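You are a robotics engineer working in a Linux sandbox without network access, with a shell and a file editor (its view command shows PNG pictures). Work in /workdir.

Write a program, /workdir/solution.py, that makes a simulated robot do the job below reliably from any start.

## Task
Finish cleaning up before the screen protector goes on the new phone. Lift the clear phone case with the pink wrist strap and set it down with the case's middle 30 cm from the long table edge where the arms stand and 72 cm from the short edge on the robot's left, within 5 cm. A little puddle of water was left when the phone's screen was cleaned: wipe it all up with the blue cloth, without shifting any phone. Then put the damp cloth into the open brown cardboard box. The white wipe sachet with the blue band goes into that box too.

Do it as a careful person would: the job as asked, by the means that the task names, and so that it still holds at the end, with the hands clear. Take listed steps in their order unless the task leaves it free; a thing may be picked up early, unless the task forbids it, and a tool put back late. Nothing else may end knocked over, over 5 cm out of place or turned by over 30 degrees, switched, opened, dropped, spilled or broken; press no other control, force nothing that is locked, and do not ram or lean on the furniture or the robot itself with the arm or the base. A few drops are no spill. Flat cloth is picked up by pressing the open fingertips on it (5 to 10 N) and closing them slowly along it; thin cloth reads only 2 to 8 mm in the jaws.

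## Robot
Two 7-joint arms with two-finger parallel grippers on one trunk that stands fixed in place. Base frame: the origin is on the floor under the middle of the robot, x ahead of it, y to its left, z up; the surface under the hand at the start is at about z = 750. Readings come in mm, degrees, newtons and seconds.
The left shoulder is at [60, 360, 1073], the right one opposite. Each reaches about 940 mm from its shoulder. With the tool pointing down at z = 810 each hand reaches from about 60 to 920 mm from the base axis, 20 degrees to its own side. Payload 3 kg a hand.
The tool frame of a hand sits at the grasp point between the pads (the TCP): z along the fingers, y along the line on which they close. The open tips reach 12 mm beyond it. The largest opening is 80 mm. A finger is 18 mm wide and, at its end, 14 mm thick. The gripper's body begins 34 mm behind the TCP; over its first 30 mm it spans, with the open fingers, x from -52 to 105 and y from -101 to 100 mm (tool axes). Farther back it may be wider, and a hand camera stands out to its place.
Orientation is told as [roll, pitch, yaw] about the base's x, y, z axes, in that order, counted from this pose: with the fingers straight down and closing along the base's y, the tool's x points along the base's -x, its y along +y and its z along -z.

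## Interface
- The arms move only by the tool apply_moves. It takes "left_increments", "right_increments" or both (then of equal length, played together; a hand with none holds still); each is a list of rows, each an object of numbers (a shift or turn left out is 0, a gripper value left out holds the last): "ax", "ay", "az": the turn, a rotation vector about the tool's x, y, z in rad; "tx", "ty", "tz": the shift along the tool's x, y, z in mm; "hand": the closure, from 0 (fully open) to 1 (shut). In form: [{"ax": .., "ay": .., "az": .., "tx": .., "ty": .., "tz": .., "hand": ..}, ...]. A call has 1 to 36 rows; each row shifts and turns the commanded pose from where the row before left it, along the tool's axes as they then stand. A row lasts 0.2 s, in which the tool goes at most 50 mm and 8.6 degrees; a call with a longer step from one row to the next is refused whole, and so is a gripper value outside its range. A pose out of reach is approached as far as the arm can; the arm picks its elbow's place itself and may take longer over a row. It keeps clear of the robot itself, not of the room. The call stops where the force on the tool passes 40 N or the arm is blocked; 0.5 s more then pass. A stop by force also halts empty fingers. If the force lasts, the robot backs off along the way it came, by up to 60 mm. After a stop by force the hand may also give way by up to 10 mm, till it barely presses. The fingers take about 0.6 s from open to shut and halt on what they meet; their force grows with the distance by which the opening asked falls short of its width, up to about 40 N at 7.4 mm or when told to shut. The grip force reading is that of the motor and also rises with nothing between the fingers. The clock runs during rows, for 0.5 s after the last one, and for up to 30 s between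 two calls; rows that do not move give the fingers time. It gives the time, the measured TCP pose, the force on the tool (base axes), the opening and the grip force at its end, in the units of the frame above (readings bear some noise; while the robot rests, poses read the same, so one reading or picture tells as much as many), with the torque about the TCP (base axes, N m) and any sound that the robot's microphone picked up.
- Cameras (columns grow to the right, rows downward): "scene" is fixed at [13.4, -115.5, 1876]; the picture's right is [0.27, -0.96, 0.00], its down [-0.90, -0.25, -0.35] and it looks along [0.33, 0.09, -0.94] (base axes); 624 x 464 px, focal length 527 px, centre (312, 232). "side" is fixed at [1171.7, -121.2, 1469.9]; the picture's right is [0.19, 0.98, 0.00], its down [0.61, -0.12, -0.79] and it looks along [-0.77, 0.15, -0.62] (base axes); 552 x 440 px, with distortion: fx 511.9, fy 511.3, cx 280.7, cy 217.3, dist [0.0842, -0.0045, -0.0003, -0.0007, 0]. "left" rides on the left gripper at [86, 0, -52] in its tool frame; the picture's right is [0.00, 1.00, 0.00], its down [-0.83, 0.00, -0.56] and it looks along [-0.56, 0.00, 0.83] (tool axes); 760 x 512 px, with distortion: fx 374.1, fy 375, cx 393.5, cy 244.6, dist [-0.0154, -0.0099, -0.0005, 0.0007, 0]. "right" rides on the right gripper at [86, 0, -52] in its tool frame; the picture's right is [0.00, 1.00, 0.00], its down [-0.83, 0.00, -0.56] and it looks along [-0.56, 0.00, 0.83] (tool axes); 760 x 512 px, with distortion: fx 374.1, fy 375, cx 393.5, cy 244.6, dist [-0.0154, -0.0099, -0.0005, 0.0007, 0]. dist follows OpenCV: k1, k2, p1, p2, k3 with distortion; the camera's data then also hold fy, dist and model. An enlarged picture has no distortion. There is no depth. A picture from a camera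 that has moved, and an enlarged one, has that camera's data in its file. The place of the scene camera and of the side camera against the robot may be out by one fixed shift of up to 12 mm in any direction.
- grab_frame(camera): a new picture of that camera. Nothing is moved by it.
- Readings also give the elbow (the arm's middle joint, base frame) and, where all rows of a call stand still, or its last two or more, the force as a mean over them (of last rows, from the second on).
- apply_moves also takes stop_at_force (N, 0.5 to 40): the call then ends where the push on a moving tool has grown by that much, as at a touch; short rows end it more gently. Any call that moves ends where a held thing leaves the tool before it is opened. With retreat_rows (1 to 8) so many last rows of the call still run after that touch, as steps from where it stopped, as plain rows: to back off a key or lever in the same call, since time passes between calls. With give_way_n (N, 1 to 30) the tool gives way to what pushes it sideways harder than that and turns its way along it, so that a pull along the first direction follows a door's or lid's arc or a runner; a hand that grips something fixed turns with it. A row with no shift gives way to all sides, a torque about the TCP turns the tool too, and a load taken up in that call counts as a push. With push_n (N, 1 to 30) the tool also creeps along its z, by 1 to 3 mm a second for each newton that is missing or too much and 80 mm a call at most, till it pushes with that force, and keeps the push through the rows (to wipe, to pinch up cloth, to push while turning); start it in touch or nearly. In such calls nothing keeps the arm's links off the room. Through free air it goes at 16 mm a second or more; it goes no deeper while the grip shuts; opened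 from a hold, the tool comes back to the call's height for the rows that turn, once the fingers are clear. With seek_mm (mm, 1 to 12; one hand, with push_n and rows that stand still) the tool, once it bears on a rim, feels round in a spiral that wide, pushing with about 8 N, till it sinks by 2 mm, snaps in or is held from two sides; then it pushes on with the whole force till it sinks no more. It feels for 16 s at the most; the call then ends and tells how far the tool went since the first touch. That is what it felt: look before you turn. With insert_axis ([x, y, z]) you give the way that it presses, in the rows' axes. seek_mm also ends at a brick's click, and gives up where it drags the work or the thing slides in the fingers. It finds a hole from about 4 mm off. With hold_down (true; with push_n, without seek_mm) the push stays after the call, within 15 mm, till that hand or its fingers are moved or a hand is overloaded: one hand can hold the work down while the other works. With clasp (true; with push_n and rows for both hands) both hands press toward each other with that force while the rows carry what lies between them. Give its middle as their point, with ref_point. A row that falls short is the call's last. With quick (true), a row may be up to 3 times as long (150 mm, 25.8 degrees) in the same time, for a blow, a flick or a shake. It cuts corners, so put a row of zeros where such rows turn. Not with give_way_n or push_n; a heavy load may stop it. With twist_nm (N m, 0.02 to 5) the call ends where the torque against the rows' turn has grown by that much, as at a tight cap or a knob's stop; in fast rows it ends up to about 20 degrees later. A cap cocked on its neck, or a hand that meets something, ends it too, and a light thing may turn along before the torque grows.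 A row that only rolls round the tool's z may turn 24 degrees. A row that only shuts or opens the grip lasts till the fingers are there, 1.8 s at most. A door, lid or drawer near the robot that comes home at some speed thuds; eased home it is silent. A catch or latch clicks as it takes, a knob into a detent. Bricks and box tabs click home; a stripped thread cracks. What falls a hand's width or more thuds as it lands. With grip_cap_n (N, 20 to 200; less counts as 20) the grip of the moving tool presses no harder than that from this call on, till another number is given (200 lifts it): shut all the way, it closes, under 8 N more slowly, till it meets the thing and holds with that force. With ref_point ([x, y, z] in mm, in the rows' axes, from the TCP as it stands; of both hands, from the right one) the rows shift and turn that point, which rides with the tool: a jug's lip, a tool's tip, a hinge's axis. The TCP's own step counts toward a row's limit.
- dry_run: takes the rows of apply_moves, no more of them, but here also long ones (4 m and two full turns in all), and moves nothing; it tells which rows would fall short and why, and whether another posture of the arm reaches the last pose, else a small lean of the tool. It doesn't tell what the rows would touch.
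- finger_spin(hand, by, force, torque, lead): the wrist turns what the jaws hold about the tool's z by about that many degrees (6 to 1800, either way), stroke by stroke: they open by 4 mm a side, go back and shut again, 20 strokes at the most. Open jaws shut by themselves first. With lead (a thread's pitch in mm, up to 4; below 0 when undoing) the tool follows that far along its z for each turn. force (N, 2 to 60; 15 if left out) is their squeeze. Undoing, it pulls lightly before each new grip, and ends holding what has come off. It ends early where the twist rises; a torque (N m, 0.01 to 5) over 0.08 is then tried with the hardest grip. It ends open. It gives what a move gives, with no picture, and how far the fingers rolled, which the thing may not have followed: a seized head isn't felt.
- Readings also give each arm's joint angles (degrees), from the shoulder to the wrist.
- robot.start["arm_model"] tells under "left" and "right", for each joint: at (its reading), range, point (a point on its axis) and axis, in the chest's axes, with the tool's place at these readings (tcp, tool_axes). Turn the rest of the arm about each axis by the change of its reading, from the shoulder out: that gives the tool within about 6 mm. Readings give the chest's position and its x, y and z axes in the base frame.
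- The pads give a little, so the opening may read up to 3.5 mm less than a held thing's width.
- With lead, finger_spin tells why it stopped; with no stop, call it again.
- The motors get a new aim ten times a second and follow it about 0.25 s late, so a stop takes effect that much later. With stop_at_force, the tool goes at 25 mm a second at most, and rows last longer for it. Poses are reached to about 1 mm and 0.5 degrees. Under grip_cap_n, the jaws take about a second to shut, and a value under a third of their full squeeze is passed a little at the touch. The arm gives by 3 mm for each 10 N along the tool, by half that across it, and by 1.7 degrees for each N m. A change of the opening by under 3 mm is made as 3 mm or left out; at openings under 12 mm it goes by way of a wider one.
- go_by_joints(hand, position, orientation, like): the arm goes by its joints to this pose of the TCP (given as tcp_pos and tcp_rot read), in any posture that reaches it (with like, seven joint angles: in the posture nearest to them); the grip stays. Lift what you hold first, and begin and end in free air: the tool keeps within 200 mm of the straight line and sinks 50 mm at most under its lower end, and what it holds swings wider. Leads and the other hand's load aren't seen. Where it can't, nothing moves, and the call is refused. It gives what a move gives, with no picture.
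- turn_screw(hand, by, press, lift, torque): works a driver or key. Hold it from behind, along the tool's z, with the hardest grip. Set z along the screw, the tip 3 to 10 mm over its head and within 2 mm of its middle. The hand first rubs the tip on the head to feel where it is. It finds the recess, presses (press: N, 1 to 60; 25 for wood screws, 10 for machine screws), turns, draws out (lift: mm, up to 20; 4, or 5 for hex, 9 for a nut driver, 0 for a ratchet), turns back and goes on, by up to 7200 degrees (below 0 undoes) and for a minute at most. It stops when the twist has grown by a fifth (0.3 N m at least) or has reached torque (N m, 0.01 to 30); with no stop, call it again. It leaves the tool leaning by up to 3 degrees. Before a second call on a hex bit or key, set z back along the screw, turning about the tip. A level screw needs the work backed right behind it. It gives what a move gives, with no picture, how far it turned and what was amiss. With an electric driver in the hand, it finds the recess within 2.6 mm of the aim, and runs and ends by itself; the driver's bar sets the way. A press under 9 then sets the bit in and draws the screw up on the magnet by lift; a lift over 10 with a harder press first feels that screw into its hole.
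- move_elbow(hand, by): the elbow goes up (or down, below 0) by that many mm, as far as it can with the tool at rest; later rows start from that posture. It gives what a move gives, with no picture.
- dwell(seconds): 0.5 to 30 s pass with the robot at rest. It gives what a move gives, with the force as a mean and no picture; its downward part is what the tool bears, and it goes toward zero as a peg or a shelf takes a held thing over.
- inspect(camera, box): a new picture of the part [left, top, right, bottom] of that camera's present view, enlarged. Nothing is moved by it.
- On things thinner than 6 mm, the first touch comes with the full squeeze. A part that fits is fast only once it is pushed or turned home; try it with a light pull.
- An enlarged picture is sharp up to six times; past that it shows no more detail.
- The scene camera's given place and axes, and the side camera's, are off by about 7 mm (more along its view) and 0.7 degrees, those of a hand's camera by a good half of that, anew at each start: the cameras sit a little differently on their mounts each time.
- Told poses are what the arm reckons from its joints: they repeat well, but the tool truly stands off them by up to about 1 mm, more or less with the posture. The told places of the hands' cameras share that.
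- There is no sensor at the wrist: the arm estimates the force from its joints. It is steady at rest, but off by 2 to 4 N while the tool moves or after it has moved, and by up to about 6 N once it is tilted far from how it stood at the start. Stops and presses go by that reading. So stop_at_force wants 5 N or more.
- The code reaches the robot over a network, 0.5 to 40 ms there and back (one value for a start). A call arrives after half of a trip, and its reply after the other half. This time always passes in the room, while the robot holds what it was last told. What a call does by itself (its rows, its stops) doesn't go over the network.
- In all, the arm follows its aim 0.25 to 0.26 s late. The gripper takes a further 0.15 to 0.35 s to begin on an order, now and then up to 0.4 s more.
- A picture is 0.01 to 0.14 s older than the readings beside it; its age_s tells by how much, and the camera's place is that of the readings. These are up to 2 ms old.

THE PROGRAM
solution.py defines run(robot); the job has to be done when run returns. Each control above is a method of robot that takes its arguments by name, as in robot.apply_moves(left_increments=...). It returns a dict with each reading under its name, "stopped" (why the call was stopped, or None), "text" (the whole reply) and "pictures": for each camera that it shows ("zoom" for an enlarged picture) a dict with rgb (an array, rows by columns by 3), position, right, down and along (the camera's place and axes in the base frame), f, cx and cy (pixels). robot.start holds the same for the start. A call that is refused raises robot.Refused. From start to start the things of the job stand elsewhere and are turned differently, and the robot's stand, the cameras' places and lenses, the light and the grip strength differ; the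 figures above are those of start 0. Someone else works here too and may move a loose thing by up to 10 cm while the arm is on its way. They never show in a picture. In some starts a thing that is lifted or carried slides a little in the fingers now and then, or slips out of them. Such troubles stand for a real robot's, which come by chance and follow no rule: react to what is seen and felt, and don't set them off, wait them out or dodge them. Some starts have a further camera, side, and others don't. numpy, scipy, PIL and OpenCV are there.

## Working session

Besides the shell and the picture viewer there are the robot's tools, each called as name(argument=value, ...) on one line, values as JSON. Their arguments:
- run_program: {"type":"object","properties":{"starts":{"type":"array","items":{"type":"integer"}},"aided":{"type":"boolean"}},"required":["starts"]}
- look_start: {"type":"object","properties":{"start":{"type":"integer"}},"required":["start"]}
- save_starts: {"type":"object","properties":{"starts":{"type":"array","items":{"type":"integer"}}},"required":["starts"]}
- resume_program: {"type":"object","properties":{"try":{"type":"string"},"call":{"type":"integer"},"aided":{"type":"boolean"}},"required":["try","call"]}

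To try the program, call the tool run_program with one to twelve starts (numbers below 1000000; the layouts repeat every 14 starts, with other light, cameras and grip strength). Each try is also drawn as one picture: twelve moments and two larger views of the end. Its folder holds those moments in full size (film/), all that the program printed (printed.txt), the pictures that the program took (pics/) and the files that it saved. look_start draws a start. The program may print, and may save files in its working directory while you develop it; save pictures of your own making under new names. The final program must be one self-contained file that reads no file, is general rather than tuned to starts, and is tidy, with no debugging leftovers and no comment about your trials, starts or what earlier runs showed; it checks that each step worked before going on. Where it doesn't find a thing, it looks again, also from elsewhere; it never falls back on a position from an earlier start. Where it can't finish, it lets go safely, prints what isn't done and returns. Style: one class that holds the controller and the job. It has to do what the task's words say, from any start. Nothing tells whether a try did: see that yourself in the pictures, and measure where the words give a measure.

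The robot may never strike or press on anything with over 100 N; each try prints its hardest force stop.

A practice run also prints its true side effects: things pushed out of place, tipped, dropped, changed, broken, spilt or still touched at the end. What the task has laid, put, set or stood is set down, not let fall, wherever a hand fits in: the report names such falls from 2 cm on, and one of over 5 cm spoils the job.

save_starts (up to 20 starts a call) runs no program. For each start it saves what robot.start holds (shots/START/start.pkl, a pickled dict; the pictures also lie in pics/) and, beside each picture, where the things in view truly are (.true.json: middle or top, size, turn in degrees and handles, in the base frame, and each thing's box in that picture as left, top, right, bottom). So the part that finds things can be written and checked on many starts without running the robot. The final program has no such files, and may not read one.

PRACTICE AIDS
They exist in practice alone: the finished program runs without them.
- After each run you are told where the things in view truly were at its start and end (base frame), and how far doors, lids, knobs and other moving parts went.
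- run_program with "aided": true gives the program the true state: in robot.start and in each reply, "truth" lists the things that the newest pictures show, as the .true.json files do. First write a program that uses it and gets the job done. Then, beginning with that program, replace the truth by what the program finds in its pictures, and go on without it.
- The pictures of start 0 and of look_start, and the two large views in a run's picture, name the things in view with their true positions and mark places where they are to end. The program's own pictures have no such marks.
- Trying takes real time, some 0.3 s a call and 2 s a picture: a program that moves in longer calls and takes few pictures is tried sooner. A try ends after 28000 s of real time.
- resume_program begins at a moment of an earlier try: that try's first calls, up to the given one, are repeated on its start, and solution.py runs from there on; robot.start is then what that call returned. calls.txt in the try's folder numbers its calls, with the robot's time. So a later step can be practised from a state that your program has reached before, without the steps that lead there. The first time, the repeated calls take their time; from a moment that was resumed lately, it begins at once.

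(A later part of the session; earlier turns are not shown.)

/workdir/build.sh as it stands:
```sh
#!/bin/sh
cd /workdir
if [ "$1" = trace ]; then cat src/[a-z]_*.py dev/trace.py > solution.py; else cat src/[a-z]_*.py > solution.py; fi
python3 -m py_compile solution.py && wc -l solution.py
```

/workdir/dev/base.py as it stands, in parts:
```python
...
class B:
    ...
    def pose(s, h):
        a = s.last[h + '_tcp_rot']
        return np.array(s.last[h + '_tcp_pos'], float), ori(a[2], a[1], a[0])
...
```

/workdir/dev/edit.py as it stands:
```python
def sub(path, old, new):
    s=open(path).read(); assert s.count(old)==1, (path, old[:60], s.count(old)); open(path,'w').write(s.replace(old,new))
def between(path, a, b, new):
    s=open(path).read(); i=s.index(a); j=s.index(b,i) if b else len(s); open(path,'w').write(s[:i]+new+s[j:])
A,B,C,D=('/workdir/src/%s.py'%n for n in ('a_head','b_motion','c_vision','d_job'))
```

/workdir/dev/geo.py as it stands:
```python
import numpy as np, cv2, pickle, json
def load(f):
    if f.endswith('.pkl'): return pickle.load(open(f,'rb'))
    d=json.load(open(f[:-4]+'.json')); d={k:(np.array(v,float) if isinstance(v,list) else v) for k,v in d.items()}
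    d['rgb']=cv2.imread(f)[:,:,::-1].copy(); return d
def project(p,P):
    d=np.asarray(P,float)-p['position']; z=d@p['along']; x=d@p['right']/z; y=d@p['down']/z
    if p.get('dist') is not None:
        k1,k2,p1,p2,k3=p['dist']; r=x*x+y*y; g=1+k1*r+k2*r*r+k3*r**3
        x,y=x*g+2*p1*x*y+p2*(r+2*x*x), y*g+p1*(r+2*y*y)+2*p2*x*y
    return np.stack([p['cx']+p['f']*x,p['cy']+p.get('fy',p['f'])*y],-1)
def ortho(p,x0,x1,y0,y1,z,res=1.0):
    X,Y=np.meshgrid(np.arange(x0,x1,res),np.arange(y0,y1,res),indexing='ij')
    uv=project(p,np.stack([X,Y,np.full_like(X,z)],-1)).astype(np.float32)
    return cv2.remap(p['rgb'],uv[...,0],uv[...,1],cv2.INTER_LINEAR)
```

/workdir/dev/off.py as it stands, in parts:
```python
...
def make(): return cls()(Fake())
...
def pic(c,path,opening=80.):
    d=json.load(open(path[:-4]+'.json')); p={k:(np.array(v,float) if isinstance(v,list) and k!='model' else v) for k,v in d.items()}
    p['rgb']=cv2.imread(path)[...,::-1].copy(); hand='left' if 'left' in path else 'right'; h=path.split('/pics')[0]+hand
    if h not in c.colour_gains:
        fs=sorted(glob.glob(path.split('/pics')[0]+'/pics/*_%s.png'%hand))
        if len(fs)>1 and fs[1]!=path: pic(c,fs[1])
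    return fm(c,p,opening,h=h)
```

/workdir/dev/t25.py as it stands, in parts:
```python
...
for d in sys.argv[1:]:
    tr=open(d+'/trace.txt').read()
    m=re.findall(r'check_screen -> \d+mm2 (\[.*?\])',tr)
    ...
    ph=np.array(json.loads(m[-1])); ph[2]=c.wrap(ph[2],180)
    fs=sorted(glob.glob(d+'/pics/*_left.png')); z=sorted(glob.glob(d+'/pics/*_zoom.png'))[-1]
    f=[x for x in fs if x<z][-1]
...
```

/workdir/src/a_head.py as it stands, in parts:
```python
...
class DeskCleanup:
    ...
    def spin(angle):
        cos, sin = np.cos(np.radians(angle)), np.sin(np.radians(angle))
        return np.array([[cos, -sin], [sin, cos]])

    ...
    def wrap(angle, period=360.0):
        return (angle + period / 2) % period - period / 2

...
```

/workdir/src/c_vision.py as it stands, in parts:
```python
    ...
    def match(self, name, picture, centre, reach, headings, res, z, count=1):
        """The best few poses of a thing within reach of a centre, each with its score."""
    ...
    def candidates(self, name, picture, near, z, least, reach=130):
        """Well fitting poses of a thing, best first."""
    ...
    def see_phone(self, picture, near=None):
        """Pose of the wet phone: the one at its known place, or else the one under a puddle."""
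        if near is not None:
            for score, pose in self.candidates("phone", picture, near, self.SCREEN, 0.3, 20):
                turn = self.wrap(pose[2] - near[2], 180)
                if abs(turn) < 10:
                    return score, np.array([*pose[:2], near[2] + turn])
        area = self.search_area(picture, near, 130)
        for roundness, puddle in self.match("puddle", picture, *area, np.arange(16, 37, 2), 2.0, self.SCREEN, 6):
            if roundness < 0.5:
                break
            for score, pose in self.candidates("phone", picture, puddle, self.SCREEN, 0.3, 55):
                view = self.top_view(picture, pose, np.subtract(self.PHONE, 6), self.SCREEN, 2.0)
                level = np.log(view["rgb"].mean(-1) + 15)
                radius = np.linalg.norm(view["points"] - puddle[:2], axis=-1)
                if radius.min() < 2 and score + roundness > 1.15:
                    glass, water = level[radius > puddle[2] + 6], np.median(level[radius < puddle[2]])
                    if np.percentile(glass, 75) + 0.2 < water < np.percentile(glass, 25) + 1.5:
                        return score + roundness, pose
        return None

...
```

```bash
cd /workdir && for s in 403 409; do ls runs/040_start$s/pics | grep png | tr '\n' ' '; echo; done; cat > dev/t32.py <<'E'
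import sys,re,os; sys.path.insert(0,'dev')
from off import *
from multiprocessing import Pool
def one(d):
    c=make(); cv2.setNumThreads(1)
    tr=open(d+'/trace.txt').read()
    ph=np.array(eval(re.search(r'find\(phone\) -> \((\[.*?\])',tr).group(1)))
    c.table=np.array([ph[0]-200,ph[1]+300,0])
    zs=sorted(glob.glob(d+'/pics/*_zoom.png'))[1:-1]
    out=d[5:].ljust(13)
    for z in zs:
        n=int(os.path.basename(z)[:3])-1
        f=glob.glob(d+'/pics/%03d_*.png'%n)[0]
        p=pic(c,f,2.0)
        r=c.candidates('phone',p,ph,c.SCREEN,0.3,20)
        k=c.match('phone',p,ph,(7,7),ph[2]+np.arange(-1.5,1.6,0.5),1.0,c.SCREEN)[0]
        out+=' | %d %s keep %.2f %s'%(n,'none' if not r else '%.2f %s'%(r[0][0],np.round([*(r[0][1][:2]-ph[:2]),c.wrap(r[0][1][2]-ph[2],180)]).astype(int).tolist()),k[0],np.round(k[1]-ph).astype(int).tolist())
    return out.replace(', ',',')
with Pool(2) as P:
    for s in P.imap(one,sys.argv[1:]): print(s,flush=True)
E
python3 dev/t32.py runs/040_start* runs/036_start*
```

```text
000_left.png 000_right.png 000_scene.png 000_side.png 003_left.png 006_left.png 010_right.png 012_right.png 015_right.png 019_left.png 022_left.png 027_left.png 053_right.png 056_right.png 061_right.png 083_right.png 088_left.png 089_zoom.png 091_left.png 098_right.png 114_right.png 115_zoom.png 119_right.png 120_zoom.png 136_right.png 137_zoom.png 140_right.png 141_zoom.png 144_left.png 151_right.png 153_right.png 156_right.png 161_right.png 169_right.png 173_right.png 182_left.png 190_right.png 192_right.png 196_left.png 197_zoom.png 
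000_left.png 000_right.png 000_scene.png 000_side.png 003_left.png 006_left.png 010_right.png 012_right.png 015_right.png 019_left.png 022_left.png 027_left.png 054_right.png 057_right.png 062_left.png 063_zoom.png 065_left.png 073_right.png 090_right.png 091_zoom.png 109_right.png 110_zoom.png 114_right.png 115_zoom.png 117_right.png 118_zoom.png 120_right.png 121_zoom.png 124_right.png 125_zoom.png 139_right.png 140_zoom.png 144_right.png 145_zoom.png 147_right.png 148_zoom.png 150_left.png 158_right.png 160_right.png 162_right.png 169_left.png 178_right.png 188_right.png 190_right.png 194_left.png 195_zoom.png 
040_start400  | 90 0.69 [-1,0,-1] keep 0.69 [-1,0,-1] | 109 0.68 [0,0,-1] keep 0.68 [0,0,-1]
040_start401  | 93 0.60 [0,1,0] keep 0.60 [0,1,0] | 112 0.68 [0,1,0] keep 0.68 [0,1,0] | 117 0.44 [-1,-3,0] keep 0.44 [-1,-3,0]
040_start402  | 95 0.69 [-8,-2,1] keep 0.67 [-7,-2,1] | 113 0.64 [-9,-2,1] keep 0.61 [-7,-2,0] | 118 0.67 [-10,-6,1] keep 0.56 [-7,-6,1] | 121 0.45 [-11,-2,1] keep 0.43 [-7,-2,0] | 138 0.74 [-9,-1,1] keep 0.72 [-7,-1,1] | 142 0.66 [-10,-6,1] keep 0.56 [-7,-6,2] | 146 0.63 [-10,-2,1] keep 0.59 [-7,-2,0] | 159 0.72 [-9,-2,1] keep 0.67 [-7,-2,1]
040_start403  | 114 0.51 [-3,0,1] keep 0.51 [-3,0,0] | 119 0.56 [-6,-14,-7] keep 0.69 [-6,-6,1] | 136 0.50 [-2,0,0] keep 0.50 [-2,0,0] | 140 0.69 [-6,-7,1] keep 0.69 [-6,-7,0]
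040_start404  | 114 0.69 [1,-2,0] keep 0.69 [1,-2,0] | 133 0.71 [0,-2,0] keep 0.71 [0,-2,0] | 140 0.67 [-1,-2,0] keep 0.67 [-1,-3,0]
040_start405  | 94 0.66 [6,-7,0] keep 0.66 [6,-7,0] | 112 0.67 [6,-7,0] keep 0.67 [6,-7,0] | 117 0.45 [5,-6,1] keep 0.46 [5,-6,2] | 120 0.64 [6,-7,1] keep 0.64 [6,-7,0] | 123 0.40 [3,-5,1] keep 0.40 [3,-5,1]
040_start406  | 97 0.69 [-1,6,0] keep 0.69 [-1,6,0] | 116 0.67 [-2,7,0] keep 0.67 [-2,6,-1] | 121 0.42 [1,-1,1] keep 0.42 [1,-1,1]
040_start407  | 89 0.66 [0,11,0] keep 0.49 [1,7,-2] | 108 0.68 [0,11,0] keep 0.49 [0,7,-2] | 113 0.40 [0,0,-1] keep 0.40 [0,0,0]
040_start408  | 113 0.52 [1,6,0] keep 0.52 [1,6,0] | 132 0.60 [1,6,-1] keep 0.59 [1,6,0] | 137 0.72 [1,1,1] keep 0.72 [1,1,1]
040_start409  | 90 0.56 [-3,-8,0] keep 0.53 [-3,-7,0] | 109 0.62 [-3,-7,-1] keep 0.62 [-3,-7,0] | 114 0.49 [-4,-6,1] keep 0.49 [-4,-6,0] | 117 0.49 [-3,-8,-1] keep 0.48 [-3,-7,0] | 120 0.36 [-4,-13,-6] keep 0.42 [-4,-7,1] | 124 0.36 [15,-5,-6] keep 0.35 [0,-6,0] | 139 0.63 [-4,-7,-1] keep 0.63 [-4,-7,0] | 144 0.44 [-4,-6,1] keep 0.44 [-4,-6,0] | 147 0.47 [-2,-7,0] keep 0.47 [-2,-7,0]
040_start411  | 96 0.74 [-7,7,1] keep 0.74 [-7,7,0] | 114 0.71 [-7,6,1] keep 0.71 [-7,6,0]
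040_start412  | 89 0.61 [-1,3,1] keep 0.61 [-1,3,0] | 109 0.64 [0,3,1] keep 0.64 [0,3,0]
036_start200  | 94 0.70 [-2,-4,-1] keep 0.70 [-2,-4,0] | 113 0.69 [-2,-4,-1] keep 0.69 [-2,-4,0]
036_start203  | 94 0.74 [-7,4,-1] keep 0.74 [-7,4,0] | 114 0.74 [-7,4,-1] keep 0.74 [-7,4,0]
036_start208  | 116 0.70 [0,6,0] keep 0.70 [0,6,0] | 135 0.71 [0,6,0] keep 0.71 [0,6,0]
036_start303  | 89 0.67 [-1,0,0] keep 0.67 [-1,0,0] | 108 0.69 [-1,0,0] keep 0.69 [-1,0,0] | 113 0.70 [-2,-4,1] keep 0.70 [-2,-4,1] | 116 0.40 [0,-1,0] keep 0.40 [0,-1,0] | 135 0.53 [0,-1,0] keep 0.53 [0,-1,0] | 139 0.71 [-2,-4,1] keep 0.71 [-2,-4,0]
036_start318  | 93 0.71 [-7,10,-1] keep 0.57 [-7,7,1] | 114 0.70 [-7,10,-1] keep 0.52 [-7,7,-2]
036_start321  | 94 0.63 [0,-5,-1] keep 0.63 [0,-5,0] | 113 0.64 [0,-4,-1] keep 0.64 [0,-4,0] | 118 0.35 [-7,-14,-14] keep 0.37 [1,3,0]
036_start322  | 96 0.44 [0,0,0] keep 0.44 [0,0,0] | 100 0.72 [0,-2,1] keep 0.72 [0,-2,0] | 118 0.63 [0,-1,-1] keep 0.63 [0,-1,0] | 123 0.72 [-1,-2,1] keep 0.72 [-1,-2,1]
036_start336  | 105 0.66 [-8,10,1] keep 0.52 [-7,7,-2] | 124 0.67 [-8,10,1] keep 0.52 [-7,7,-2] | 128 0.53 [-11,3,1] keep 0.39 [-7,3,1] | 132 0.69 [-10,11,1] keep 0.47 [-7,7,-1] | 145 0.66 [-8,10,1] keep 0.53 [-7,7,-2]
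036_start337  | 92 0.62 [-7,-2,1] keep 0.62 [-7,-2,0] | 111 0.66 [-7,-2,1] keep 0.66 [-7,-2,0] | 116 0.54 [-10,1,1] keep 0.45 [-7,1,1]
036_start345  | 90 0.66 [-6,3,0] keep 0.66 [-5,3,0] | 109 0.64 [-5,4,-1] keep 0.64 [-5,4,-1]
036_start346  | 92 0.70 [-6,7,1] keep 0.70 [-6,7,0] | 110 0.66 [-6,7,1] keep 0.66 [-6,7,0]
036_start354  | 89 0.66 [0,7,0] keep 0.66 [0,7,0] | 108 0.67 [1,7,0] keep 0.67 [1,7,0]
```

```bash
cd /workdir && python3 - <<'E'
exec(open('dev/edit.py').read())
sub(C,'''            for score, pose in self.candidates("phone", picture, near, self.SCREEN, 0.3, 20):
                turn = self.wrap(pose[2] - near[2], 180)
                if abs(turn) < 10:
                    return score, np.array([*pose[:2], near[2] + turn])
''','''            found = self.match("phone", picture, near, (20, 20), near[2] + np.arange(-4, 4.1, 0.5), 1.0, self.SCREEN)[0]
            if found[0] > 0.33:
                return found
''')
E
awk 'length>120' src/*.py
cat > dev/t33.py <<'E'
import sys,re,os; sys.path.insert(0,'dev')
from off import *
from multiprocessing import Pool
def one(d):
    c=make(); cv2.setNumThreads(1)
    tr=open(d+'/trace.txt').read()
    ph=np.array(eval(re.search(r'find\(phone\) -> \((\[.*?\])',tr).group(1)))
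    c.table=np.array([ph[0]-200,ph[1]+300,0])
    zs=sorted(glob.glob(d+'/pics/*_zoom.png'))[:-1]
    out=d[5:].ljust(13); fake=[]
    for z in zs:
        n=int(os.path.basename(z)[:3])-1
        f=glob.glob(d+'/pics/%03d_*.png'%n)[0]
        p=pic(c,f,2.0 if z!=zs[0] else 80.)
        t=time.time(); r=c.see_phone(p,ph); t=time.time()-t
        out+=' | %s'%('none' if not r else '%.2f %s'%(r[0],np.round(r[1]-ph).astype(int).tolist()))
        if z in zs[:2]:
            for a in (0,90,180,270,45,225):
                q=ph+(*c.spin(a)[:,0]*70,0); fake.append(c.match("phone", p, q, (20, 20), q[2] + np.arange(-4, 4.1, 0.5), 1.0, c.SCREEN)[0][0])
    return out.replace(', ',',')+' t %.2f moved: %s'%(t,np.round(np.sort(fake)[-3:],2))
with Pool(2) as P:
    for s in P.imap(one,sys.argv[1:]): print(s,flush=True)
E
python3 dev/t33.py runs/040_start* runs/036_start32[12]
```

```text
040_start400  | 0.77 [-3,2,0] | 0.69 [-1,0,-1] | 0.68 [0,0,-1] t 0.23 moved: [0.35 0.35 0.4 ]
040_start401  | 0.79 [4,1,0] | 0.60 [0,1,0] | 0.68 [0,1,0] | 0.44 [-1,-3,0] t 0.23 moved: [0.36 0.38 0.39]
040_start402  | 0.59 [5,-3,0] | 0.69 [-8,-2,1] | 0.64 [-9,-2,0] | 0.67 [-11,-6,1] | 0.45 [-11,-2,0] | 0.74 [-8,-1,1] | 0.66 [-10,-6,2] | 0.63 [-10,-2,0] | 0.72 [-9,-2,1] t 0.31 moved: [0.34 0.36 0.37]
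040_start403  | 0.78 [3,-1,0] | 0.51 [-3,0,0] | 0.69 [-6,-6,1] | 0.50 [-2,0,0] | 0.69 [-6,-7,0] t 0.23 moved: [0.29 0.34 0.35]
040_start404  | 0.73 [0,-1,0] | 0.69 [1,-2,0] | 0.71 [0,-2,0] | 0.67 [-1,-3,0] t 0.33 moved: [0.33 0.34 0.36]
040_start405  | 0.74 [3,-6,0] | 0.66 [6,-7,0] | 0.67 [6,-7,0] | 0.46 [5,-6,2] | 0.64 [6,-7,0] | 0.40 [3,-5,1] t 0.30 moved: [0.33 0.34 0.36]
040_start406  | 0.72 [-4,2,0] | 0.69 [-1,6,0] | 0.67 [-2,6,-1] | 0.42 [1,-1,1] t 0.32 moved: [0.34 0.35 0.46]
040_start407  | 0.67 [-5,-3,0] | 0.66 [0,11,0] | 0.68 [0,11,0] | 0.40 [0,0,0] t 0.33 moved: [0.34 0.35 0.42]
040_start408  | 0.78 [-1,-7,0] | 0.52 [1,6,0] | 0.59 [1,6,0] | 0.72 [1,1,1] t 0.31 moved: [0.31 0.33 0.37]
040_start409  | 0.71 [0,-3,0] | 0.56 [-3,-8,0] | 0.62 [-3,-7,0] | 0.49 [-4,-6,0] | 0.49 [-3,-8,0] | 0.42 [-4,-7,1] | 0.35 [0,-6,0] | 0.63 [-4,-7,0] | 0.44 [-4,-6,0] | 0.47 [-2,-7,0] t 0.31 moved: [0.29 0.34 0.37]
040_start411  | 0.77 [-2,-2,0] | 0.74 [-7,7,0] | 0.71 [-7,6,0] t 0.24 moved: [0.36 0.37 0.39]
040_start412  | 0.59 [-2,-2,0] | 0.61 [-1,3,0] | 0.64 [0,3,0] t 0.31 moved: [0.31 0.32 0.32]
036_start321  | 0.79 [2,-1,0] | 0.63 [0,-5,0] | 0.64 [0,-4,0] | 0.37 [1,3,0] t 0.27 moved: [0.35 0.38 0.4 ]
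036_start322  | 0.80 [0,0,0] | 0.44 [0,0,0] | 0.72 [0,-2,0] | 0.63 [0,-1,0] | 0.72 [-1,-2,1] t 0.24 moved: [0.3  0.38 0.38]
```

```bash
cd /workdir && grep -h 'Trouble' runs/*/printed.txt | sort | uniq -c | sort -rn | cut -c1-150; grep -l -e 'cloth has been moved' -e 'case has been moved' -e 'box has been moved' runs/*/printed.txt; grep -h 'find(phone' runs/*/trace.txt | sed 's/.*(\[//; s/\].*//' | awk -F, '{printf "%d,%d\n", int($1/25+0.5)*25, int($2/25+0.5)*25}' | sort | uniq -c
```

```text
     56 Trouble: the left hand does not reach its aim
     32 Trouble: the cloth has been moved
     29 Trouble: the cloth was not found
     20 Trouble: the sachet slipped out of the fingers
     18 Trouble: the box leaves no room to wipe
     11 Trouble: the sachet has been moved
     10 Trouble: the case slipped out of the fingers
      4 Trouble: the right hand does not reach its aim
      4 Trouble: the jaws missed the cloth
      4 Trouble: the cloth does not show inside the box
      4 Trouble: the case was not found
      4 Trouble: the case has been moved
      3 Trouble: water is left on the phone
      3 Trouble: the sachet is no longer under the hand
      3 Trouble: the jaws missed the case
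      3 Trouble: the cloth slipped out of the fingers
      3 Trouble: a finger came down on the case's wall
      2 Trouble: the sachet was not found
      2 Trouble: the fingers met something over the box
      1 Trouble: the left hand met nothing on its way down
      1 Trouble: the left arm was stopped: stopped in row 1 (left hand): the force on the tool passed its limit at 40 N (the readings are from after t
      1 Trouble: the jaws missed the sachet
      1 Trouble: the box was not found
      1 Trouble: no hand can take the cloth where it lies
runs/019_start9/printed.txt
runs/020_start12/printed.txt
runs/028_start200/printed.txt
runs/028_start204/printed.txt
runs/028_start205/printed.txt
runs/028_start206/printed.txt
runs/028_start207/printed.txt
      4 400,100
      9 400,150
     18 400,50
      9 450,100
     11 450,150
      9 450,50
```

```bash
cd /workdir && python3 - <<'E'
exec(open('dev/edit.py').read())
sub(C,'''            found = self.match("phone", picture, near, (20, 20), near[2] + np.arange(-4, 4.1, 0.5), 1.0, self.SCREEN)[0]
            if found[0] > 0.33:
                return found
''','''            headings = near[2] + np.arange(-4, 4.1, 0.5)
            kept, moved = (self.match("phone", picture, near, (reach, reach), headings, 1.0, self.SCREEN)[0]
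                           for reach in (20, 110))
            found = moved if moved[0] > max(kept[0] + 0.15, 0.5) else kept
            if found[0] > 0.33:
                return found
''')
E
awk 'length>120' src/*.py
sed -i 's/fake.append(c.match(.*$/r=c.see_phone(p,q); fake.append(-1 if r is None else c.gap(r[1],ph))/' dev/t33.py; python3 dev/t33.py runs/040_start40[12369] runs/036_start32[12]
```

```text
040_start401  | 0.79 [4,1,0] | 0.60 [0,1,0] | 0.68 [0,1,0] | 0.44 [-1,-3,0] t 0.71 moved: [4.12 4.12 4.12]
040_start402  | 0.59 [5,-3,0] | 0.69 [-8,-2,1] | 0.64 [-9,-2,0] | 0.67 [-11,-6,1] | 0.45 [-11,-2,0] | 0.74 [-8,-1,1] | 0.66 [-10,-6,2] | 0.63 [-10,-2,0] | 0.72 [-9,-2,1] t 0.68 moved: [8.25 8.63 8.63]
040_start403  | 0.78 [3,-1,0] | 0.51 [-3,0,0] | 0.69 [-6,-6,1] | 0.50 [-2,0,0] | 0.69 [-6,-7,0] t 0.88 moved: [3.16 3.81 3.81]
040_start406  | 0.72 [-4,2,0] | 0.69 [-1,6,0] | 0.67 [-2,6,-1] | 0.42 [1,-1,1] t 0.70 moved: [6.08 6.67 6.67]
040_start409  | 0.71 [0,-3,0] | 0.56 [-3,-8,0] | 0.62 [-3,-7,0] | 0.49 [-4,-6,0] | 0.49 [-3,-8,0] | 0.42 [-4,-7,1] | 0.35 [0,-6,0] | 0.63 [-4,-7,0] | 0.44 [-4,-6,0] | 0.47 [-2,-7,0] t 1.16 moved: [8.54 8.54 8.54]
036_start321  | 0.79 [2,-1,0] | 0.63 [0,-5,0] | 0.64 [0,-4,0] | 0.37 [1,3,0] t 0.67 moved: [5. 5. 5.]
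036_start322  | 0.80 [0,0,0] | 0.44 [0,0,0] | 0.72 [0,-2,0] | 0.63 [0,-1,0] | 0.72 [-1,-2,1] t 0.65 moved: [0.   0.71 0.71]
```

```bash
cd /workdir && ./build.sh trace
```

```text
1489 solution.py
```

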